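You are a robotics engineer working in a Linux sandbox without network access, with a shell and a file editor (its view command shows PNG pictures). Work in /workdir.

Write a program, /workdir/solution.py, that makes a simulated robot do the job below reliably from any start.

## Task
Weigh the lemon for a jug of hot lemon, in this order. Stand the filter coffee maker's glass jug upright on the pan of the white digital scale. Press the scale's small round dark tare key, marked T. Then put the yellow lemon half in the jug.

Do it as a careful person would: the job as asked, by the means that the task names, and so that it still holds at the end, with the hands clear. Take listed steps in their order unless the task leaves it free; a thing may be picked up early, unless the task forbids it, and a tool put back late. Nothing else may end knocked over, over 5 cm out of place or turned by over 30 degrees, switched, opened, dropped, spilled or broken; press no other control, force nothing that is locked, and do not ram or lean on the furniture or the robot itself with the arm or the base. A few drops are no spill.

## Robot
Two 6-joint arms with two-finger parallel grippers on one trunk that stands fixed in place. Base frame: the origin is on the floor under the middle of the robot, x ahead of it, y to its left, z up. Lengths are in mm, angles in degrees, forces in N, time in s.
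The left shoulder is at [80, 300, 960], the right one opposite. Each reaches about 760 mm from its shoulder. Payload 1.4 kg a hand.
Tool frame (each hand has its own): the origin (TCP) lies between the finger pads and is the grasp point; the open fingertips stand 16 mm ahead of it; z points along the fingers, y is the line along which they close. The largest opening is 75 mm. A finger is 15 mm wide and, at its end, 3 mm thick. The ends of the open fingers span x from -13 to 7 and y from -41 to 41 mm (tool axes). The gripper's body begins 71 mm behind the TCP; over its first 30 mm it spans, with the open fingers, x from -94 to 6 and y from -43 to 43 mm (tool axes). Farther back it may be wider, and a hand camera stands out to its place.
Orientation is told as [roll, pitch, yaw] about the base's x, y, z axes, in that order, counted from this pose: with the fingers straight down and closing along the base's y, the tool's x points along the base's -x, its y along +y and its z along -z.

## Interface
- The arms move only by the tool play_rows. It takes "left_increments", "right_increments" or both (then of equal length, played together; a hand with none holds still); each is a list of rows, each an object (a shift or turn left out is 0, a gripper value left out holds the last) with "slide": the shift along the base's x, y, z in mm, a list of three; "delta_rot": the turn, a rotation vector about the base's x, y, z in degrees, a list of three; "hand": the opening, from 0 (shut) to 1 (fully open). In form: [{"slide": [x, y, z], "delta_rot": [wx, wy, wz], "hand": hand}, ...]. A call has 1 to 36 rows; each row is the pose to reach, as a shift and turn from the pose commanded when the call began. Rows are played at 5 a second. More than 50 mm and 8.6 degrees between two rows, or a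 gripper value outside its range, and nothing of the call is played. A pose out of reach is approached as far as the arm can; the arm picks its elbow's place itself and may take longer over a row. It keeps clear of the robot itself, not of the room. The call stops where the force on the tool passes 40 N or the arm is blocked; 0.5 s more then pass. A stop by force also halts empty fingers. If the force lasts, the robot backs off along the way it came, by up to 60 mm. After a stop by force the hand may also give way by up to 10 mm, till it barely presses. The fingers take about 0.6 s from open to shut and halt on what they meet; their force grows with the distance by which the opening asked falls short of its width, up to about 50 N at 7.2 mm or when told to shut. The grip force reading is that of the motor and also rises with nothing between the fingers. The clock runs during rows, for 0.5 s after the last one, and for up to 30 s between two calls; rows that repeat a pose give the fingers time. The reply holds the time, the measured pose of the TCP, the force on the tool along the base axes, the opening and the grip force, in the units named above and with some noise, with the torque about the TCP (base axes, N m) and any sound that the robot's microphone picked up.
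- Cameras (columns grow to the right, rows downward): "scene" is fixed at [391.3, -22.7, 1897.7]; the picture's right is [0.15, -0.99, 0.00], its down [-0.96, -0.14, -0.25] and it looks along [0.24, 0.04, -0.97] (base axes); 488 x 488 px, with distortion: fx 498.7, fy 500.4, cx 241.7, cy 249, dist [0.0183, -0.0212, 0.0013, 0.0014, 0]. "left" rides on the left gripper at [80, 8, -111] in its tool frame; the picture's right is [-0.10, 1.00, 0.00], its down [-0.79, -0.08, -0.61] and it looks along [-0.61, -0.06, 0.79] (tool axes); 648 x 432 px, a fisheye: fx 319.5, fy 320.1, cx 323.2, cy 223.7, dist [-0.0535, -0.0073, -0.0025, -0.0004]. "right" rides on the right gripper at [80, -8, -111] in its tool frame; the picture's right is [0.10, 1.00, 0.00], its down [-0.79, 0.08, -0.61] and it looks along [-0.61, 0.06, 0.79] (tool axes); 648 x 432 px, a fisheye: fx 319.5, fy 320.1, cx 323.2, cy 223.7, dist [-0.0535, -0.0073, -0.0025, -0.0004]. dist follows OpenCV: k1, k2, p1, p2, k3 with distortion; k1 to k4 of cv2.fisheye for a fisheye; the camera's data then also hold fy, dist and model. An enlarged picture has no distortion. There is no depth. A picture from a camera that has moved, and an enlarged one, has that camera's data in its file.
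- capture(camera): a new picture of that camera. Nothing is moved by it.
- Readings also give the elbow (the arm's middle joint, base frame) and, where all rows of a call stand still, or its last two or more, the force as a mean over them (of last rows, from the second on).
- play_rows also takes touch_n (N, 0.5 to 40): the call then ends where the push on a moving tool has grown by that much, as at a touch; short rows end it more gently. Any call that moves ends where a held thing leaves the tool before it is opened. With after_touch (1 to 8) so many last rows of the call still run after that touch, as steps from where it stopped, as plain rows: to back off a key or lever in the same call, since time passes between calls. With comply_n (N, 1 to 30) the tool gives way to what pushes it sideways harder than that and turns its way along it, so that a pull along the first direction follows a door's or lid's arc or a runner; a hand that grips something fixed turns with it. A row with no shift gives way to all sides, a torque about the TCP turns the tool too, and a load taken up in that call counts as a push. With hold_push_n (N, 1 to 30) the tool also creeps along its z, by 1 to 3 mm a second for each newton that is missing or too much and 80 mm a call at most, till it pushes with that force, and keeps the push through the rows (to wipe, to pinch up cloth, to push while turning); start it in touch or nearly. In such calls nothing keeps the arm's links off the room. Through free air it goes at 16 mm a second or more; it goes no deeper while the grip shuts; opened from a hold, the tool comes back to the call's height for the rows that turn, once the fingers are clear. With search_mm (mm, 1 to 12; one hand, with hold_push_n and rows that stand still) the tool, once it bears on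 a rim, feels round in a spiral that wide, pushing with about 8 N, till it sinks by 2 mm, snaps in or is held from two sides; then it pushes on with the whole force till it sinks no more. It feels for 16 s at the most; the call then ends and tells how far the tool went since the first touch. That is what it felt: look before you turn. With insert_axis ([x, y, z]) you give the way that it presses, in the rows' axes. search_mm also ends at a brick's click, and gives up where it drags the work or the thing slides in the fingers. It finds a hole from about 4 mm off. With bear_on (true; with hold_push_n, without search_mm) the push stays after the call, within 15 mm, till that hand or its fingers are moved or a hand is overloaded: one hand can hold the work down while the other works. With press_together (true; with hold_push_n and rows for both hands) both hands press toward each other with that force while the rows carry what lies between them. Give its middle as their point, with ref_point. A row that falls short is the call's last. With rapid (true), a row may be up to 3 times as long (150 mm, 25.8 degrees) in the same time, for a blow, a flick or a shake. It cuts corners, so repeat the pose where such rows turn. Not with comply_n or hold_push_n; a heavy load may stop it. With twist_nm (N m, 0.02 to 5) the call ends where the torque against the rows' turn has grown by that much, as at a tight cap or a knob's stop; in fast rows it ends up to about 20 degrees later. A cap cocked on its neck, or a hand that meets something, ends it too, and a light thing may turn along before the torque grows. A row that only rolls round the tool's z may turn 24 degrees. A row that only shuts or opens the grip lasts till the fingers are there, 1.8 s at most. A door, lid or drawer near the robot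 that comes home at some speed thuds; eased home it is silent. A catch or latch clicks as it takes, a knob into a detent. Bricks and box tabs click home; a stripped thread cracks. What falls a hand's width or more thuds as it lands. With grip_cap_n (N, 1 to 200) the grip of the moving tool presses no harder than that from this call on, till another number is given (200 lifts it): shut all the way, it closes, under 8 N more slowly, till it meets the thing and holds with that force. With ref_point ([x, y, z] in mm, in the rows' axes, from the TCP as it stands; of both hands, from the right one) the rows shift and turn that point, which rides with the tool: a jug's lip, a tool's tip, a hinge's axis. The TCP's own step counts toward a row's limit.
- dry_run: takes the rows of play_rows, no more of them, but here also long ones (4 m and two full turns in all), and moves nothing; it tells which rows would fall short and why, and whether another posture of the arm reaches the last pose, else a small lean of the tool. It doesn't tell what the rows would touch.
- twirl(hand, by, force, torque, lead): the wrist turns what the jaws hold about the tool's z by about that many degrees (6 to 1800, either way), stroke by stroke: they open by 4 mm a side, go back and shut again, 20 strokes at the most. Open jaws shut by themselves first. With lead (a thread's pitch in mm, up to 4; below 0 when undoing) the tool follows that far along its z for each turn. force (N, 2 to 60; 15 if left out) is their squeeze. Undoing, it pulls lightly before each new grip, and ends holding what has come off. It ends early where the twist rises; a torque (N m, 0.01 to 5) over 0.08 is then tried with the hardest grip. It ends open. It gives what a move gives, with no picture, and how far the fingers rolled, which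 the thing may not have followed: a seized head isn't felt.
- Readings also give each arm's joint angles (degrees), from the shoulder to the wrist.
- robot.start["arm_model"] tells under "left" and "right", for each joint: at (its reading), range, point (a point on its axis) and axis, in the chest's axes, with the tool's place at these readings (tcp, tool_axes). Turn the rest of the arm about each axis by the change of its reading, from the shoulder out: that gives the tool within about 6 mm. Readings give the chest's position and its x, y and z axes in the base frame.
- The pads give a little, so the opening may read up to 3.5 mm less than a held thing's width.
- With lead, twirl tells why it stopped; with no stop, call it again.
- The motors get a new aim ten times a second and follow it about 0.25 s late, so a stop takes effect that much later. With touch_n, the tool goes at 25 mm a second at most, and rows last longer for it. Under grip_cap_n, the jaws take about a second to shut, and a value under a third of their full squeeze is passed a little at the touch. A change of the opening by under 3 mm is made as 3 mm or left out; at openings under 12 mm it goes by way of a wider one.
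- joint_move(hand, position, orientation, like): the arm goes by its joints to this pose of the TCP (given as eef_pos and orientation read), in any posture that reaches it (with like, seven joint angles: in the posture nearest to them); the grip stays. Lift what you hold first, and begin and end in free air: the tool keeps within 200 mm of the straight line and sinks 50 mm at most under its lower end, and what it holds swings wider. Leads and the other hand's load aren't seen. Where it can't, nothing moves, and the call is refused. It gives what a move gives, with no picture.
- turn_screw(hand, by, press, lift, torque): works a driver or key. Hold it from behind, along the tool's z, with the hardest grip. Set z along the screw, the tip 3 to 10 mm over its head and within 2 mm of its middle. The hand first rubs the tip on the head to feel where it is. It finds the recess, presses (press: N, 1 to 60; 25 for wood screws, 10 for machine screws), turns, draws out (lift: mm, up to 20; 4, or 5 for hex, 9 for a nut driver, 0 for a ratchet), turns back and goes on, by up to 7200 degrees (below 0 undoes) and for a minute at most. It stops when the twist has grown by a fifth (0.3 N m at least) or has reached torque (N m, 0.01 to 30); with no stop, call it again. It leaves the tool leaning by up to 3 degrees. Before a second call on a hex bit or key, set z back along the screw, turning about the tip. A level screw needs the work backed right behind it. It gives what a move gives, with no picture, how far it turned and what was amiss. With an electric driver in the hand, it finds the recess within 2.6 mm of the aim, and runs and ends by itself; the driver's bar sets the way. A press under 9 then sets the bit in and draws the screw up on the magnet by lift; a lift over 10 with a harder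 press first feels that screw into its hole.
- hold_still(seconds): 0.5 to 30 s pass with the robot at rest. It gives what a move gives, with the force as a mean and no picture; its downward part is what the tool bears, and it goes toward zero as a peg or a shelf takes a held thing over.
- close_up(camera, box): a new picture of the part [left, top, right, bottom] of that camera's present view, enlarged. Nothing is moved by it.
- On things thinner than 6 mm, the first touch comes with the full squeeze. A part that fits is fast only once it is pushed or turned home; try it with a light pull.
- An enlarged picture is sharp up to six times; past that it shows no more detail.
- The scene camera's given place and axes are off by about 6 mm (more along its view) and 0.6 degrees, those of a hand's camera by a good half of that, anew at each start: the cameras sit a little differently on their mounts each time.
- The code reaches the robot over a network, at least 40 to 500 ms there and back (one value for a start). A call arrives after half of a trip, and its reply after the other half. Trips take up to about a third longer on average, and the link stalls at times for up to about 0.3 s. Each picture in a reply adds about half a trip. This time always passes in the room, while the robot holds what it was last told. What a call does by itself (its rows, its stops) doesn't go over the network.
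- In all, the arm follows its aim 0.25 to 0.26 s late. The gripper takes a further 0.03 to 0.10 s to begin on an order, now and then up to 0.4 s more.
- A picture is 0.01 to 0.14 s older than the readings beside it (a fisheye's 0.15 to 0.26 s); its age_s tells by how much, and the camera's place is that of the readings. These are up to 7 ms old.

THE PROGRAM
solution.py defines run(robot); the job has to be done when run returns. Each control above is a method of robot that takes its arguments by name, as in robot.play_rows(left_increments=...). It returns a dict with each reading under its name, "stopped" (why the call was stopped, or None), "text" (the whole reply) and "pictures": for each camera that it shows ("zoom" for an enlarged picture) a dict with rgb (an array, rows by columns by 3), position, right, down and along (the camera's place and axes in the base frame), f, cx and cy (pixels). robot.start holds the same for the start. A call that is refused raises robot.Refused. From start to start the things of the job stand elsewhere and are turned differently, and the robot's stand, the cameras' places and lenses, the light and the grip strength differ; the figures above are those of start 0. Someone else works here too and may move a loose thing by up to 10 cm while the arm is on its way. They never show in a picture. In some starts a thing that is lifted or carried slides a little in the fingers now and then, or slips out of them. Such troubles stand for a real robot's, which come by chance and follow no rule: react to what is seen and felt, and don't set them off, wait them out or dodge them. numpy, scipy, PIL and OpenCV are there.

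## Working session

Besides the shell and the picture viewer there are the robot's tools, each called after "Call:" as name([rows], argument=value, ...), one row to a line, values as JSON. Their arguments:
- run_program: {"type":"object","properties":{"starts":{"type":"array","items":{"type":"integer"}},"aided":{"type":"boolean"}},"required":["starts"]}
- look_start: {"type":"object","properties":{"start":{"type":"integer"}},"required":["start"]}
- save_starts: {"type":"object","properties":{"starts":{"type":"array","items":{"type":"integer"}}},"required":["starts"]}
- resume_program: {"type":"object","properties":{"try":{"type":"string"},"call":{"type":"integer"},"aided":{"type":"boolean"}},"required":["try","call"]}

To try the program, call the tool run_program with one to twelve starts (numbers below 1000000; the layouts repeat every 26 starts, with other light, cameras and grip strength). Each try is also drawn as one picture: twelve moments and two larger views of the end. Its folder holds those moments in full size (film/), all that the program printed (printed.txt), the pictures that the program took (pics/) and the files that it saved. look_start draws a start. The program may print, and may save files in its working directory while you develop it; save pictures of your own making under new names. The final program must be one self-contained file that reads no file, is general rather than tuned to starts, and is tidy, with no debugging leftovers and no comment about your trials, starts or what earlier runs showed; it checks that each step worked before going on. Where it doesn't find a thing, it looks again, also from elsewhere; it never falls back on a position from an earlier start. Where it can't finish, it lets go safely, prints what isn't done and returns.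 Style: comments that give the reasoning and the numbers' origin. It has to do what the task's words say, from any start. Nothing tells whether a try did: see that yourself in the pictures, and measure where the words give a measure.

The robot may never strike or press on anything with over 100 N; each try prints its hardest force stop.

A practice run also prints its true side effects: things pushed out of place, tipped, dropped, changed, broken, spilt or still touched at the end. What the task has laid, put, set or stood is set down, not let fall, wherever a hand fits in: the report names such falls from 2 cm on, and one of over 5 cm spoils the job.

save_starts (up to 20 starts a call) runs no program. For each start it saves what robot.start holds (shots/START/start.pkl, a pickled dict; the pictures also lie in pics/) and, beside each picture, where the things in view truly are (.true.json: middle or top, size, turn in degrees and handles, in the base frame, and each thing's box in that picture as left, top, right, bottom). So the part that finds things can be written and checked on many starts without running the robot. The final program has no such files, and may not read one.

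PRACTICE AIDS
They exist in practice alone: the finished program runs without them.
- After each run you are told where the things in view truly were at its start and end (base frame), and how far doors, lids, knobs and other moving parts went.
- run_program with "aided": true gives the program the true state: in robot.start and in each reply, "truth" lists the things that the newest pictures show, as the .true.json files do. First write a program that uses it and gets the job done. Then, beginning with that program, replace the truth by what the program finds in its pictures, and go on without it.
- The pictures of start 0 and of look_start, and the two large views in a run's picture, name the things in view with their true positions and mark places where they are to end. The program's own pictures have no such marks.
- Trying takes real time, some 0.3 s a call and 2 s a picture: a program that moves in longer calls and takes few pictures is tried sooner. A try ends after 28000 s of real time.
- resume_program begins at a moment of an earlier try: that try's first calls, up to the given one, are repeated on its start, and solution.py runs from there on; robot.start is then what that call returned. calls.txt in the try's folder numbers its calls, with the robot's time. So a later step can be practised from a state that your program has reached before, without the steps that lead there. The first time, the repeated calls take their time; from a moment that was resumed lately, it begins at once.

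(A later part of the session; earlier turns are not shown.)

```bash
cd /workdir && ls && ls dev src runs && cat dev/build.sh dev/hook.py && cat src/a_base.py src/b_things.py
```

```text
dev
log.txt
pics
runs
shots
solution.py
src
start0
dev:
D.pkl
SV.pkl
a.png
b.png
build.sh
cam.py
dbg.py
head.py
hook.py
j.py
kin.py
m0.png
m1.py
m12.png
m2.py
m24.png
m3.py
m4.py
m5.py
m6.py
mont.py
o.py
ov.py
p.py
show.sh
t0.py
t1.py
t10.py
t11.py
t12.py
t2.py
t3.py
t4.py
t5.py
t6.py
t7.py
t8.py
t9.py
v1.py
v2.py
v3.py
x1.py
x2.py
x3.py
x4.py

runs:
002_start1
004_start0
005_start0
006_start0
007_start0
007_start1
007_start2
008_start0
009_start0
010_start12
010_start13
010_start16
010_start18
010_start19
010_start20
010_start22
010_start25
010_start27
010_start3
010_start6
010_start8
011_start0
012_start0
013_start0
013_start1
013_start2
013_start3
014_start0
014_start3
015_start0
016_start0
017_start0
017_start1
017_start2
017_start3
017_start6

src:
a_base.py
b_things.py
c_view.py
d_arm.py
e_job.py
cd /workdir; cat src/*.py > solution.py; [ "$1" = final ] || cat dev/hook.py >> solution.py; python -m pyflakes solution.py 2>/dev/null | head; python -c "import solution"


# ==== dev hook
import pickle, traceback, time
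np.set_printoptions(precision=1, suppress=True, linewidth=200)
_L = open('log.txt', 'w'); _views = []; _moves = []; _T = {}; _ims = []
def _log(*a): print(*a, file=_L, flush=True)
class _Robot:
    def __init__(s, r): s._r = r; s.n = 0; s.pic = None
    def __getattr__(s, k):
        v = getattr(s._r, k)
        if not callable(v) or k == 'Refused': return v
        def f(**kw):
            r = v(**kw); s.n += 1
            for t in r.get('truth') or []: _T[t['name']] = t
            if r.get('pictures'): s.pic = list(r['pictures'].values())[0]
            if r['stopped']: _log('  STOP', r['stopped'][:150])
            for l in r['text'].split('\n'):
                if l.startswith('heard') or 'reach' in l: _log('  ', s.n, l[:200])
            return r
        return f
def _tr(name):
    t = _T.get({'jug': 'coffee jug', 'scale': 'kitchen scale', 'lemon': 'lemon half'}.get(name))
    if not t: return ''
    if name == 'jug':
        return f"true {np.array(t['centre'][:2]) + 24.5 * level(t['yaw'] + 180)[:2]} z {t['foot_top_z']} h {wrap(t['yaw'] + 180)} tilt {t['tilt']}"
    return f"true {t['centre']} {t['yaw']} tilt {t['tilt']}"
_best = View.best
def best(s, thing, poses, **k):
    poses = list(poses)
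    share, pose = max((s.fit(thing, p, **k) for p in poses), key=lambda e: e[0], default=(0, None))
    _log(f'  see #{_R.n} v{len(_views)} {thing.name} {share:.2f}', *([] if pose is None else [pose.place, f'h {pose.heading:.1f} tilt {pose.tilt:.1f}']), _tr(thing.name), '' if share >= thing.enough else 'NONE')
    _views.append(dict(n=_R.n, pic=_R.pic, cam=(s.camera.place, s.camera.axes), free=np.packbits(s.free), thing=thing.name, share=share, k=k,
                       pose=pose and (pose.place, pose.axes), guess=getattr(s, 'guess', None), truth=dict(_T)))
    return pose if share >= thing.enough else None
View.best = best
_loc = View.locate
def locate(s, thing, guess, spread, **k):
    s.guess = (guess.place, guess.axes, spread); return _loc(s, thing, guess, spread, **k)
View.locate = locate
_dig = View.digits
def digits(s, scale):
    d = _dig(s, scale); _log('  digits', _R.n, d)
    _views.append(dict(n=_R.n, pic=_R.pic, cam=(s.camera.place, s.camera.axes), free=np.packbits(s.free), thing='digits', share=d or 0, pose=(scale.place, scale.axes), truth=dict(_T)))
    return d
View.digits = digits
def _wrap_arm(name):
    f = getattr(Arm, name)
    def g(a, *p, **k):
        j0 = a.joints
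        try: return f(a, *p, **k)
        finally:
            goal = p[-1] if isinstance(p[-1], Pose) else None
            _log(f'{a.side[0]} {name} #{_R.n} t{a.reading.get("clock")}', a.pose.place, f'h {heading_of(a.pose.axes[:, 2]):.0f}',
                 *([p[0]] if goal is None else ['err', a.pose.place - goal.place, turn_vector(a.pose.axes @ goal.axes.T)]), 'F', a.read('wrist_force'), 'g', a.opening, a.read('grip_force'))
            if a.command is not None: _moves.append((a.side, name, j0, a.joints, a.solve(a.command, a.joints)[0], a.trail.copy(), a.load))
    setattr(Arm, name, g)
for _n in 'move settle push_down grip go_by_joints'.split(): _wrap_arm(_n)
_jos = Job.jug_on_scale
def jos(s, *a, **k):
    p = _jos(s, *a, **k); o = ''
    if 'coffee jug' in _T and 'kitchen scale' in _T:
        t, c = _T['coffee jug'], _T['kitchen scale']
        o = f"true {np.array(t['centre'][:2]) + 24.5 * level(t['yaw'] + 180)[:2] - c['centre'][:2]} low {t['foot_top_z'][0] - 808} mid {t['centre'][2] - 64 - 808} tilt {t['tilt']}"
    _log('  REL', p.place, f'tilt {p.tilt:.1f}', o); return p
Job.jug_on_scale = jos
_si = Setback.__init__
def si(s, *a): _log('SETBACK', *a); _si(s, *a)
Setback.__init__ = si
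_run = run
def run(robot):
    global _R
    _R = _Robot(robot)
    try: _run(_R)
    except Exception as e:
        _log(traceback.format_exc()); print('EXC', repr(e)[:200])
    finally:
        pickle.dump(({k: v for k, v in robot.start.items() if k != 'pictures'}, _views, _moves), open('log.pkl', 'wb'))
from collections import namedtuple

import cv2
import numpy as np
from scipy.spatial.transform import Rotation

UP = np.array([0.0, 0.0, 1.0])
FINGERS_DOWN = np.diag([-1.0, 1.0, -1.0])  # tool axes at orientation [0, 0, 0]


class Setback(Exception):
    """An attempt went wrong; the message says how."""


# ---------------------------------------------------------------- geometry

def turn(vector):
    """Rotation matrix of a rotation vector in degrees."""
    return cv2.Rodrigues(np.radians(np.asarray(vector, float)))[0]


def turn_vector(matrix):
    return Rotation.from_matrix(matrix).as_rotvec(degrees=True)


def unit(v):
    return v / (np.linalg.norm(v, axis=-1, keepdims=True) + 1e-12)


def level(heading):
    """Horizontal unit vector(s) of a heading in degrees."""
    a = np.radians(heading)
    return np.stack([np.cos(a), np.sin(a), 0 * a], -1)


def heading_of(v):
    return float(np.degrees(np.arctan2(v[1], v[0])))


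def wrap(angle):
    return (angle + 180) % 360 - 180


def apart(a, b):
    """Horizontal distance of two points."""
    return float(np.hypot(a[0] - b[0], a[1] - b[1]))


def tool_axes(heading, lean):
    """Fingers leaning from straight down toward a heading, jaws level."""
    return turn(heading * UP) @ turn([0, -lean, 0]) @ FINGERS_DOWN


class Pose:
    """Place and axes (columns) of a thing or a tool in the base frame."""

    def __init__(self, place, axes):
        self.place, self.axes = np.array(place, float), np.array(axes, float)

    @classmethod
    def upright(cls, place, heading):
        return cls(place, turn(heading * UP))

    def to_base(self, points):
        return self.place + np.asarray(points, float) @ self.axes.T

    def to_own(self, points):
        return (np.asarray(points, float) - self.place) @ self.axes

    def shifted(self, shift):
        return Pose(self.place + shift, self.axes)

    def turned(self, vector, about=None):
        about = self.place if about is None else about
        return Pose(about + turn(vector) @ (self.place - about), turn(vector) @ self.axes)

    def way_to(self, goal, stride, angle):
        """Poses on the straight way to the goal, at most so many mm and degrees apart."""
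        shift, swing = goal.place - self.place, turn_vector(goal.axes @ self.axes.T)
        count = int(max(np.linalg.norm(shift) / stride, np.linalg.norm(swing) / angle)) + 1
        return [self.shifted(part * shift).turned(part * swing)
                for part in np.arange(1, count + 1) / count]

    def carrying(self, inner):
        """Base pose of something whose pose is given in this frame."""
        return Pose(self.to_base(inner.place), self.axes @ inner.axes)

    def inverse(self):
        return Pose(-self.place @ self.axes, self.axes.T)

    @property
    def heading(self):
        return heading_of(self.axes[:, 0])

    @property
    def tilt(self):
        return float(np.degrees(np.arccos(np.clip(self.axes[2, 2], -1, 1))))



# ---------------------------------------------------------------- the things
# Sizes are in mm, measured on pictures of the things. An outline function
# gives, for an eye in the thing's own frame, the edges seen from there.

COUNTER = 790.0  # height of the worktop; only where searches are centred

# Scale: origin in the middle of its top, x from the display toward the back.
SCALE_HALF = np.array([110.0, 85.0])
SCALE_HEIGHT = 18.0
PAN = np.array([18.0, 0.0, 0.0])  # middle of the 140 x 146 weighing area
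KEY = np.array([-86.0, -55.0, 3.0])  # middle of the tare key's top
KEY_RADIUS = 9.2
DISPLAY = np.array([-85.4, 0.0, 0.0])
DISPLAY_HALF = np.array([12.0, 30.0])

# Jug: origin in the middle of its foot, x from the handle toward the spout.
JUG_HEIGHT = 129.0
JUG_RADIUS = 61.0
COLLAR_RADIUS, COLLAR_FOOT = 52.2, 102.0
MOUTH_RADIUS = 47.0
GLASS = np.array([[57.7, 8], [61, 57], [50.5, 99]])  # radius, height
HANDLE = np.array([[55, 118], [87, 115.5], [99, 109], [102.6, 96], [100.4, 60],
                   [97.5, 41], [89.6, 35], [72, 32]])  # its middle line, likewise
HANDLE_RADIUS = 8.0

# Lemon half: origin in the middle of its cut face, z through the dome.
LEMON_RADIUS = 25.9

# Hand, in the tool frame.
FULL_OPENING = 75.0
TIP = np.array([5.5, 0.0, 15.0])  # the fingertips' corner that is lowest when they lean
# An open finger as its camera sees it: up the inner edge, over the tip, down the outer.
FINGER = np.array([[-41.4, 37.5, -35], [-7.8, 37.5, 15], [5.4, 37.5, 15.8], [6, 39.8, 15.8],
                   [8, 44, -15], [9, 51.4, -35], [10, 56.5, -50]])


def along(corners, spacing):
    """Evenly spaced points on a polyline."""
    corners = np.asarray(corners, float)
    run = np.r_[0, np.cumsum(np.linalg.norm(np.diff(corners, axis=0), axis=1))]
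    at = np.linspace(0, run[-1], int(run[-1] / spacing) + 2)
    return np.stack([np.interp(at, run, column) for column in corners.T], -1)


def ring(count):
    return level(np.arange(count) * 360 / count)


# Corners of what a thing hides, and the parts of the open hand that come near the worktop.
JUG_HULL = np.r_[JUG_RADIUS * ring(10), JUG_RADIUS * ring(10) + JUG_HEIGHT * UP]
LEMON_HULL = LEMON_RADIUS * np.r_[1.1 * ring(8), 0.7 * ring(8) + UP]
HAND_HULL = np.r_[FINGER, FINGER * [1, -1, 1], [[105, y, z] for y in (-30, 30) for z in (-105, -135)]]


def edge(points, eye, bright=None):
    """Rows of point, tangent and whether the brighter side is known.

    `bright` points to that side; the tangent is turned so that it tells it.
    """
    tangent = unit(np.gradient(points, axis=0))
    if bright is not None:
        tangent *= np.sign(np.sum(np.cross(tangent, points - eye) * bright, -1))[:, None]
    return np.c_[points, tangent, np.full(len(points), bright is not None)]


def scale_outline(eye):
    corner = 25.0  # radius of the plate's corners; the plate is 5 thick
    arcs = level(np.add.outer(np.arange(4) * 90, np.linspace(0, 90, 6)))
    middles = np.sign(arcs[:, 2]) * np.r_[SCALE_HALF - corner, 0]
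    rim = (middles[:, None] + corner * arcs).reshape(-1, 3)
    rim = along(np.r_[rim, rim[:1]], 8)[:-1]
    outward = np.cross(np.gradient(rim, axis=0), UP)
    rim[:, 2] = np.where(np.sum((eye - rim) * outward, 1) > 0, -5, -0.5)
    spokes = ring(16)
    key = KEY + KEY_RADIUS * spokes
    key[np.sum((eye - key) * spokes, 1) > 0, 2] = 0
    box = np.array([[1, 1, 0], [-1, 1, 0], [-1, -1, 0], [1, -1, 0]]) * np.r_[DISPLAY_HALF, 0]
    sides = [edge(DISPLAY + along([a, b], 8)[1:-1], eye, a + b)
             for a, b in zip(box, np.roll(box, 1, 0))]
    return np.vstack([edge(rim, eye, -outward), edge(key, eye, spokes), *sides])


def body_outline(eye):
    """The jug without its handle: the cream collar, and the dark glass below it."""
    spokes = ring(48)
    facing = spokes @ eye > COLLAR_RADIUS
    top = edge(COLLAR_RADIUS * spokes + JUG_HEIGHT * UP, eye)
    parts = [edge(COLLAR_RADIUS * spokes + COLLAR_FOOT * UP, eye, UP)[facing],
             top if eye[2] > JUG_HEIGHT + 15 else top[facing],
             edge(52 * spokes + 2 * UP, eye, -UP)[facing][::2]]
    collar = along([[COLLAR_RADIUS, COLLAR_FOOT + 3], [COLLAR_RADIUS, JUG_HEIGHT - 3]], 6)
    for profile in collar, along(GLASS, 7):
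        radius, height = profile.T
        flare = np.gradient(radius, height)
        # Where the line of sight grazes a turned surface.
        cosine = (radius + flare * (eye[2] - height)) / np.hypot(*eye[:2])
        for side in -1, 1:
            out = level(heading_of(eye) + side * np.degrees(np.arccos(cosine.clip(-1, 1))))
            parts.append(edge(radius[:, None] * out + height[:, None] * UP, eye))
    return np.vstack(parts)


def jug_outline(eye):
    # The handle is a chain of balls; its outline is what no other ball covers.
    balls = np.insert(along(HANDLE * [-1, 1], 5), 1, 0, axis=1)
    sight = unit(balls - eye)
    course = unit(np.cross(sight, np.cross(np.gradient(balls, axis=0), sight)))
    out = ring(12) @ np.stack([course, np.cross(course, sight), sight], 1)
    border = balls[:, None] + HANDLE_RADIUS * out
    bare = np.linalg.norm(np.cross(unit(border - eye)[:, :, None], balls - eye), axis=3).min(2)
    bare = bare > HANDLE_RADIUS - 0.3
    handle = np.c_[border[bare], np.cross(out, sight[:, None])[bare], np.ones(bare.sum())]
    body = body_outline(eye)
    beside = np.linalg.norm(np.cross(unit(body[:, None, :3] - eye), balls - eye), axis=2).min(1)
    return np.vstack([body[beside > HANDLE_RADIUS + 1], handle])


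def lemon_outline(eye):
    spokes, distance = ring(48), np.linalg.norm(eye)
    sight = eye / distance
    first = unit(np.cross(sight, [0.01, 0, 1]))
    spread = spokes @ np.array([first, np.cross(sight, first), sight])
    sine = LEMON_RADIUS / distance
    dome = LEMON_RADIUS * (np.sqrt(1 - sine ** 2) * spread + sine * sight)
    # The cut's rim is part of the outline where just one face next to it is seen.
    shows = (spokes @ eye > LEMON_RADIUS) == (eye[2] > 0)
    return np.vstack([edge(dome, eye, -spread)[dome[:, 2] > 0],
                      edge(LEMON_RADIUS * spokes, eye, -spokes)[shows]])


def fingers_outline(eye):
    return np.vstack([edge(along(FINGER * flip, 3), eye) for flip in ([1, 1, 1], [1, -1, 1])])


def brightness(rgb):
    """Mostly blue, which parts cream and white from wood, tiles and tinted glass.

    It is logarithmic, so that an edge counts the same in light and in shade.
    """
    return np.log(rgb @ np.float32([0.1, 0.2, 0.7]) + 15)


def yellowness(rgb):
    """About 1 on the lemon, and next to nothing on what is grey, cream or orange."""
    red, green, blue = np.moveaxis(rgb, 2, 0)
    return (green - blue - 0.5 * np.abs(red - green)) / 80


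def about_up(angles):
    return np.outer(angles, UP)


# size: radius of its outline. enough: share of the outline that has to lie on edges.
# doubts: turns tried around a guess. For a search of the whole worktop: the height of its
# origin there, a rough outline that is tried in each attitude, and the turns from those.
Thing = namedtuple("Thing", "name outline channel size enough doubts height rough attitudes turns",
                   defaults=[None] * 4)
SCALE = Thing("scale", scale_outline, brightness, 140, 0.45, about_up([-3, 0, 3]), SCALE_HEIGHT,
              scale_outline, about_up(range(0, 180, 10)), about_up([-4, 0, 4, 176, 180, 184]))
JUG = Thing("jug", jug_outline, brightness, 70, 0.35, about_up([-6, 0, 6]), 25,
            body_outline, about_up([0]), about_up(range(-120, 120, 4)))
LEMON = Thing("lemon", lemon_outline, yellowness, LEMON_RADIUS, 0.5, [0 * UP, [180, 0, 0]], 10,
              lemon_outline, [0 * UP, [180, 0, 0]], about_up([0]))
FINGERS = Thing("fingers", fingers_outline, brightness, 60, 0.35, about_up([0]))
```

```bash
cd /workdir && cat src/c_view.py
```

```text
# ---------------------------------------------------------------- pictures

class View:
    """A picture, and the camera that maps the base frame onto it."""

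    def __init__(self, picture):
        self.rgb = np.asarray(picture["rgb"], np.float32)
        axes = np.transpose([picture["right"], picture["down"], picture["along"]])
        self.camera = Pose(picture["position"], Rotation.from_matrix(axes).as_matrix())
        self.focal = np.array([picture["f"], picture.get("fy", picture["f"])], float)
        self.centre = np.array([picture["cx"], picture["cy"]], float)
        self.fisheye = picture.get("model") == "fisheye"
        self.lens = np.array(picture.get("dist", np.zeros(5)), float)
        self.size = np.array(self.rgb.shape[1::-1])
        self.maps = {}
        self.free = np.ones(self.rgb.shape[:2], np.uint8)  # 0 where the own hand is
        self.free[[0, -1]] = self.free[:, [0, -1]] = 0
        if self.fisheye:  # black outside the lens's circle
            rows, columns = np.indices(self.free.shape)
            self.free[np.hypot(columns - self.centre[0], rows - self.centre[1]) > 312] = 0

    def project(self, points):
        x, y, z = np.moveaxis(self.camera.to_own(points), -1, 0)
        if self.fisheye:
            radius = np.hypot(x, y) + 1e-9
            angle = np.minimum(np.arctan2(radius, z), 1.5)
            gain = angle * np.polyval(np.r_[self.lens[3::-1], 1], angle ** 2) / radius
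        else:  # the tangential terms come to under half a pixel
            z = np.maximum(z, 1)
            gain = np.polyval(np.r_[self.lens[1::-1], 1], np.minimum((x * x + y * y) / z ** 2, 1)) / z
        return np.stack([x * gain, y * gain], -1) * self.focal + self.centre

    def ray(self, pixels):
        flat = (np.asarray(pixels, float) - self.centre) / self.focal
        seen = np.linalg.norm(flat, axis=-1, keepdims=True) + 1e-9
        terms, true = np.r_[self.lens[3::-1] if self.fisheye else self.lens[1::-1], 1], seen
        for _ in range(8):
            true = seen / np.polyval(terms, true ** 2)
        angle = true if self.fisheye else np.arctan(true)
        return np.concatenate([flat / seen * np.sin(angle), np.cos(angle)], -1) @ self.camera.axes.T

    def sample(self, image, pixels):
        pixels = np.asarray(pixels, np.float32)
        return cv2.remap(image, pixels[..., 0], pixels[..., 1], cv2.INTER_LINEAR)

    def indices(self, pixels):
        """Rows and columns; what lies outside falls on the border, which isn't free."""
        columns, rows = np.moveaxis(np.rint(pixels).astype(int).clip(0, self.size - 1), -1, 0)
        return rows, columns

    def cover(self, points):
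        """Mark the part of the picture as hidden that a convex body takes up."""
        rim = np.vstack([along([a, b], 10) for a in points for b in points])
        hull = cv2.convexHull(self.project(rim).astype(np.int32))
        cv2.fillConvexPoly(self.free, hull, 0)
        cv2.polylines(self.free, [hull], True, 0, 7)

    def slopes(self, channel, blur=0.8):
        smooth = cv2.GaussianBlur(channel(self.rgb), (0, 0), blur)
        return np.dstack(np.gradient(smooth)[::-1])

    def edges(self, outline, pose):
        """An outline's points, their pixels, the normals there and which have a bright side."""
        rows = outline(pose.to_own(self.camera.place))
        points = pose.to_base(rows[:, :3])
        pixels = self.project(points)
        tangent = unit(self.project(points + rows[:, 3:6] @ pose.axes.T) - pixels)
        return points, pixels, tangent[:, ::-1] * [1, -1], rows[:, 6] > 0

    def room_axes(self):
        """The room's three directions as this view has them, by tiles, frames and worktop.

        A straight edge spans a plane with the eye, and that plane holds the edge's direction.
        """
        slopes = self.slopes(brightness, 1.0)
        products = cv2.GaussianBlur(slopes[..., [0, 0, 1]] * slopes[..., [0, 1, 1]], (0, 0), 3)
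        xx, xy, yy = np.moveaxis(products, 2, 0)
        straight = np.hypot(xx - yy, 2 * xy)
        free = cv2.erode(self.free, np.ones((9, 9))) > 0
        rows, columns = np.nonzero(free & (straight > 0.9 * (xx + yy)) & (straight > 0.02 ** 2))
        normal = np.arctan2(2 * xy, xx - yy)[rows, columns] / 2
        pixels, tangent = np.c_[columns, rows], np.c_[-np.sin(normal), np.cos(normal)]
        planes = unit(np.cross(self.ray(pixels), self.ray(pixels + tangent)))
        axes = np.eye(3)
        for width in np.radians([6, 6, 4, 4, 3, 3, 2, 2, 2, 2, 2, 2]):
            miss = (planes @ axes).ravel()
            jacobian = np.cross(axes.T, planes[:, None]).reshape(-1, 3)
            weighted = jacobian.T / (1 + (miss / width) ** 2) ** 2
            step = np.linalg.solve(weighted @ jacobian + 5 * np.eye(3), -weighted @ miss)
            axes = turn(np.degrees(step)) @ axes
        return axes

    def edge_maps(self, channel):
        """For 16 directions, without and with a bright side: has a pixel such an edge near it?

        Clutter has edges everywhere, so only what exceeds the mean around it counts.
        """
        if channel not in self.maps:
            slopes = self.slopes(channel, 1.5)
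            steep = np.linalg.norm(slopes, axis=2)
            cosines = np.tensordot(np.float32(ring(16)[:, :2]), slopes, (1, 2)) / (steep + 1e-6)
            maps = cosines.clip(0) ** 6 * (steep / 0.1).clip(0, 1)
            maps = np.concatenate([np.maximum(maps, np.roll(maps, 8, 0)), maps])
            maps = [cv2.dilate(each, np.ones((5, 5))) for each in maps]
            self.maps[channel] = np.array([each - cv2.blur(each, (41, 41)) for each in maps]) * self.free
        return self.maps[channel]

    def search(self, thing, guesses, spread, step=3):
        """The guessed poses, each shifted by up to `spread` mm onto edges; the best first.

        The shifts move or scale the outline by `step` pixels at a time.
        """
        found = []
        for guess in guesses:
            distance = np.linalg.norm(guess.place - self.camera.place)
            sight = unit(guess.place - self.camera.place)
            side = unit(np.cross(sight, self.camera.axes[:, 1]))
            ways = np.array([side, np.cross(sight, side), sight])
            strides = step * distance / self.focal[0] * np.array([1, 1, distance / thing.size])
            counts = np.abs(ways).sum(1) * spread // strides
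            lattice = np.stack(np.meshgrid(*(np.arange(-n, n + 1) for n in counts)), -1).reshape(-1, 3)
            shifts = lattice * strides @ ways
            shifts = shifts[np.abs(shifts).max(1) <= spread]
            points, _, normals, sided = self.edges(thing.outline, guess)
            layers = np.rint(np.arctan2(*normals.T[::-1]) * 8 / np.pi).astype(int) % 16 + 16 * sided
            rows, columns = self.indices(self.project(points + shifts[:, None]))
            scores = self.edge_maps(thing.channel)[layers, rows, columns].mean(1)
            found.append((scores.max(), guess.shifted(shifts[scores.argmax()])))
        return [pose for _, pose in sorted(found, key=lambda each: -each[0])]

    def fit(self, thing, guess, tilt=0.3, swivel=30.0):
        """Draw an outline onto the edges near it. Gives the share that agrees, and the pose.

        `tilt` and `swivel` are the degrees by which the guess may be off level and heading.
        """
        slopes, pose = self.slopes(thing.channel), guess
        stiffness = np.array([0.01, 0.01, 0.01, 1 / tilt, 1 / tilt, 1 / swivel])
        for reach in 7, 7, 5, 5, 3, 3, 2, 2:
            points, pixels, normals, sided = self.edges(thing.outline, pose)
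            steps = np.arange(-reach, reach + 0.1, 0.25)
            crossing = self.sample(slopes, pixels[:, None] + steps[:, None] * normals[:, None])
            rise = np.sum(crossing * normals[:, None], 2)
            rise *= (rise ** 2 / (np.sum(crossing ** 2, 2) + 1e-9)) ** 2  # not edges at an angle
            rise = np.where(sided[:, None], rise, np.abs(rise))
            peaks = (rise >= np.roll(rise, 1, 1)) & (rise >= np.roll(rise, -1, 1))
            peaks[:, [0, -1]] = False
            rise = (rise * peaks / 0.08).clip(0, 1)
            best = np.argmax(rise * np.exp(-(steps / reach) ** 2), 1)
            seen = self.free[self.indices(pixels)]
            offset, trust = steps[best], rise[np.arange(len(best)), best] * seen
            moves = [*np.eye(3), *(np.radians(np.cross(axis, points - pose.place)) for axis in np.eye(3))]
            jacobian = np.transpose([np.sum((self.project(points + move) - pixels) * normals, 1) for move in moves])
            so_far = np.r_[pose.place - guess.place, turn_vector(pose.axes @ guess.axes.T)]
            change = np.zeros(6)
            for _ in range(6):
                weight = trust / (1 + ((offset - jacobian @ change) / (reach / 3)) ** 2)
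                change = np.linalg.solve((jacobian.T * weight) @ jacobian + np.diag(stiffness ** 2),
                                         jacobian.T @ (weight * offset) - stiffness ** 2 * so_far)
            pose = Pose(pose.place + change[:3], turn(change[3:]) @ pose.axes)
        return np.sum(weight) / max(np.sum(seen), 0.5 * len(seen)), pose

    def best(self, thing, poses, **freedom):
        share, pose = max((self.fit(thing, pose, **freedom) for pose in poses),
                          key=lambda each: each[0], default=(0, None))
        self.share = share
        return pose if share >= thing.enough else None

    def locate(self, thing, guess, spread, **freedom):
        """The pose of a thing that is within `spread` mm of the guess, or None."""
        poses = self.search(thing, map(guess.turned, thing.doubts), spread)
        return self.best(thing, poses, **freedom)

    def scan(self, thing):
        """The pose of a thing anywhere on the worktop within the arms' reach, or None."""
        cells = np.array([[x, y, COUNTER + thing.height]
                          for x in range(450, 951, 100) for y in range(-550, 451, 100)])
        shown = self.free[self.indices(self.project(cells + 30 * UP))] > 0
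        cells = cells[shown & (np.linalg.norm(cells - self.camera.place, axis=1) > 150)]
        guesses = [Pose(cell, turn(attitude)) for cell in cells for attitude in thing.attitudes]
        poses = []
        for rough in self.search(thing._replace(outline=thing.rough), guesses, 55, step=4)[:8]:
            poses += self.search(thing, map(rough.turned, thing.turns), 15)[:2]
        return self.best(thing, poses)

    def digits(self, scale):
        """How many digits the display shows, or None if it can't be read.

        A digit takes 11 mm of the line, and the " g" after them 19 mm.
        """
        across, up = np.meshgrid(np.arange(-28, 28, 0.25), np.arange(-9, 9, 0.25))
        pixels = self.project(scale.to_base(DISPLAY + np.dstack([up, across, 0 * up])))
        patch = self.sample(self.rgb.mean(2), pixels)
        ground = cv2.morphologyEx(patch, cv2.MORPH_CLOSE, np.ones((17, 17)))
        inked = across[0, np.mean(patch < 0.7 * ground, 0) > 0.1]
        self.ink = (patch, inked.size and np.ptp(inked))
        count = (np.ptp(inked) - 19) / 11 if inked.size else 0
        return round(count) if count > 0.5 and abs(count - round(count)) < 0.35 else None
```

```bash
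cd /workdir && cat src/d_arm.py
```

```text
# ---------------------------------------------------------------- the arms

class Arm:
    """One arm, driven so that it comes to rest where it is asked to.

    The joints are springs with dry friction, so each one trails its command by
    a fixed angle and gives under a load. Both are added to the command.
    """

    JOINTS = [0, 1, 3, 4, 5, 6]  # the third of the seven readings is a dummy
    # Measured as command minus reading after free moves, shoulder to wrist.
    TRAIL = np.array([0.2, 0.6, 0.45, 0.43, 0.28, 0.25])  # degrees, at a reach of 470 mm
    TRAIL_GROWTH = np.array([0, 1.8, 1.8, 0, 0, 0]) / 1000  # per mm of reach beyond that
    STIFFNESS = np.array([80.0, 80.0, 80.0, 10.0, 10.0, 10.0])  # N m / rad
    STANDSTILL = 0.08  # degrees; a joint that moves less keeps its trail
    ELBOW_STRAIGHT = 18.0  # the arm is stretched at 14; nearer, it loses a direction

    def __init__(self, robot, side):
        self.robot, self.side, self.reading = robot, side, robot.start
        model = robot.start["arm_model"][side]
        chest = Pose(robot.start["chest position"], np.transpose(robot.start["chest axes"]))
        pick = lambda key: np.array(model[key], float)[self.JOINTS]
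        self.zero, self.limits = pick("at"), pick("range")
        self.limits[2, 0] = self.ELBOW_STRAIGHT - 3
        self.pivots, self.spindles = chest.to_base(pick("point")), unit(pick("axis") @ chest.axes.T)
        tool = Rotation.from_matrix(np.transpose(model["tool_axes"])).as_matrix()
        self.zero_pose = chest.carrying(Pose(model["tcp"], tool))
        self.command = None  # pose last commanded; None while it isn't known
        self.trail = np.zeros(6)  # friction share of that command
        self.skew = np.eye(3)  # true tool axes in the read ones, from pictures
        self.mount = np.zeros(3)  # true less given camera place, in the tool frame
        self.load = None  # (force on the tool, where it acts in the tool frame)

    # -- kinematics

    def forward(self, joints):
        """Tool pose, and its Jacobian in mm and degrees per degree."""
        axes, shift, pivots, spindles = np.eye(3), np.zeros(3), [], []
        for pivot, spindle, angle in zip(self.pivots, self.spindles, joints - self.zero):
            pivots.append(axes @ pivot + shift)
            spindles.append(axes @ spindle)
            axes = axes @ turn(spindle * angle)
            shift = pivots[-1] - axes @ pivot
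        pose = Pose(shift, axes).carrying(self.zero_pose)
        sweep = np.radians(np.cross(spindles, pose.place - pivots))
        return pose, np.hstack([sweep, spindles]).T

    def solve(self, pose, joints):
        """Joint angles nearest to a read-frame pose, and by how many mm they miss it."""
        weight = np.array([1, 1, 1, 3, 3, 3.0])  # a degree counts as 3 mm
        for _ in range(40):
            now, jacobian = self.forward(joints)
            miss = weight * np.r_[pose.place - now.place, turn_vector(pose.axes @ now.axes.T)]
            if np.linalg.norm(miss) < 0.02:
                break
            jacobian = weight[:, None] * jacobian
            step = np.linalg.solve(jacobian.T @ jacobian + 0.01 * np.eye(6), jacobian.T @ miss)
            joints = np.clip(joints + step / max(1, np.abs(step).max() / 15), *self.limits.T)
        return joints, np.linalg.norm(miss)

    def as_read(self, pose):
        return Pose(pose.place, pose.axes @ self.skew.T)

    def reaches(self, pose, spare=0.0):
        """Whether the pose can be taken, and also one that lies `spare` mm farther out."""
        outward = spare * level(self.bearing(pose.place))
        joints, miss = self.solve(self.as_read(pose.shifted(outward)), self.zero)
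        room = np.minimum(joints - self.limits[:, 0], self.limits[:, 1] - joints)
        return miss < 0.5 and room.min() > 3

    def bearing(self, place):
        """Heading from the shoulder to a place: the one that reaches farthest."""
        return heading_of(place - self.pivots[0])

    # -- readings

    def read(self, name):
        return np.array(self.reading[f"{self.side}_{name}"], float)

    @property
    def read_pose(self):
        axes = Rotation.from_euler("xyz", self.read("orientation"), degrees=True).as_matrix()
        return Pose(self.read("eef_pos"), axes @ FINGERS_DOWN)

    @property
    def pose(self):
        read = self.read_pose
        return Pose(read.place, read.axes @ self.skew)

    @property
    def joints(self):
        return self.solve(self.read_pose, self.read("joint angles")[self.JOINTS])[0]

    @property
    def opening(self):
        return float(self.read("grip_width"))

    # -- the hand's camera

    def view(self, picture):
        """A picture of this hand's camera, with the errors known so far taken out."""
        view, pose = View(picture), self.pose
        view.camera = pose.carrying(self.read_pose.inverse().carrying(view.camera).shifted(self.mount))
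        return view

    def look(self):
        """A new view, in which the hand's own fingers and body are masked."""
        view = self.view(self.robot.capture(camera=self.side)["pictures"][self.side])
        finger = np.r_[FINGER, [[14, 66, -64], [-50, 37.5, -75]]]
        finger[:, 1] -= (FULL_OPENING - self.opening) / 2
        body = np.array([[x, y, z] for x, z in ((12, -66), (-20, -110)) for y in (-55, 55)])
        for part in finger, finger * [1, -1, 1], body:
            view.cover(self.pose.to_base(part))
        return view

    def close_up(self, box):
        return self.view(self.robot.close_up(camera=self.side, box=box)["pictures"]["zoom"])

    def calibrate(self):
        """Learn how the camera sits on the open hand, and how the hand hangs on the arm."""
        view = self.view(self.robot.capture(camera=self.side)["pictures"][self.side])
        fingers = view.locate(FINGERS, self.pose, 10, tilt=0.01, swivel=0.01)
        if fingers is not None:
            self.mount = self.mount - self.pose.to_own(fingers.place)
        self.skew = self.read_pose.axes.T @ self.look().room_axes().T @ self.pose.axes

    # -- motion

    def go_by_joints(self, pose):
        """The one call with an absolute aim; rows count from that aim afterwards."""
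        pose = self.as_read(pose)
        angles = Rotation.from_matrix(pose.axes @ FINGERS_DOWN).as_euler("xyz", degrees=True)
        self.reading = self.robot.joint_move(
            hand=self.side, position=pose.place.tolist(), orientation=angles.tolist(),
            like=self.read("joint angles").tolist())
        self.command, self.trail = pose, np.zeros(6)

    def play(self, commands, opening=None, **options):
        """Command these read-frame poses, a row each, or more where a row can't go that far."""
        commands = [pose for start, goal in zip([self.command] + commands, commands)
                    for pose in start.way_to(goal, 45, 8)]
        for first in range(0, len(commands), 36):
            rows = []
            for pose in commands[first:first + 36]:
                rows.append({"slide": (pose.place - self.command.place).tolist(),
                             "delta_rot": turn_vector(pose.axes @ self.command.axes.T).tolist()})
                if opening is not None:
                    rows[-1]["hand"] = opening / FULL_OPENING
            self.reading = self.robot.play_rows(**{f"{self.side}_increments": rows}, **options)
            self.command = pose
            if self.reading["stopped"] or "out of reach" in self.reading["text"]:
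                self.command = None
                raise Setback(self.reading["stopped"] or "a pose was out of reach")

    def take_command(self):
        """After an early end the command isn't known: set it to where the arm is."""
        if self.command is None:
            self.go_by_joints(self.pose)

    def friction(self, pose):
        return self.TRAIL + self.TRAIL_GROWTH * max(apart(pose.place, self.pivots[0]) - 470, 0)

    def commanded(self, joints, push=None):
        """The command under which the arm rests at these joint angles."""
        pose, jacobian = self.forward(joints)
        wrench = np.zeros(6)
        for force, where in filter(None, [self.load, push]):
            wrench += np.r_[force, np.cross(pose.axes @ where, force) / 1000]
        torque = np.degrees(jacobian[:3]).T @ wrench[:3] / 1000 + jacobian[3:].T @ wrench[3:]
        give = np.degrees(torque / self.STIFFNESS)
        return self.forward(np.clip(joints + self.trail - give, *self.limits.T))[0]

    def move(self, *poses, speed=120.0, opening=None):
        """Go through the poses on straight lines, at so many mm a second (five rows)."""
        self.take_command()
        corners = [self.read_pose, *map(self.as_read, poses)]
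        joints, commands = self.joints, []
        anchor = joints.copy()  # where each joint last changed its sense
        for start, goal in zip(corners, corners[1:]):
            for pose in start.way_to(goal, speed / 5, 5):
                joints = self.solve(pose, joints)[0]
                moved = np.abs(joints - anchor) > self.STANDSTILL
                self.trail[moved] = (np.sign(joints - anchor) * self.friction(pose))[moved]
                anchor[moved] = joints[moved]
                commands.append(self.commanded(joints))
        self.play(commands + commands[-1:], opening)

    def settle(self, pose, within=2.0):
        """Take out what the model of friction and load has left over."""
        for _ in range(3):
            if np.linalg.norm(pose.place - self.pose.place) < within:
                break
            joints = self.joints
            lack = self.solve(self.as_read(pose), joints)[0] - joints
            trail = np.where(np.abs(lack) > self.STANDSTILL, np.sign(lack) * self.friction(pose), self.trail)
            aim = self.solve(self.command, joints)[0] + lack + trail - self.trail
            self.trail = trail
            self.play([self.forward(np.clip(aim, *self.limits.T))[0]] * 2)

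    def push_down(self, force, where):
        """Bear straight down with a point of the tool, rising by 2 N a row."""
        joints = self.joints
        self.trail = self.friction(self.pose) * np.sign(
            self.solve(self.read_pose.shifted(-2 * UP), joints)[0] - joints)
        steps = np.arange(2.0, force + 1.9, 2.0).clip(max=force)
        commands = [self.commanded(joints, (f * UP, where)) for f in steps]
        self.play(commands + commands[-1:])

    def grip(self, opening, force=None):
        self.take_command()
        options = {} if force is None else {"grip_cap_n": force}
        self.play([self.command] * 3, opening, **options)
```

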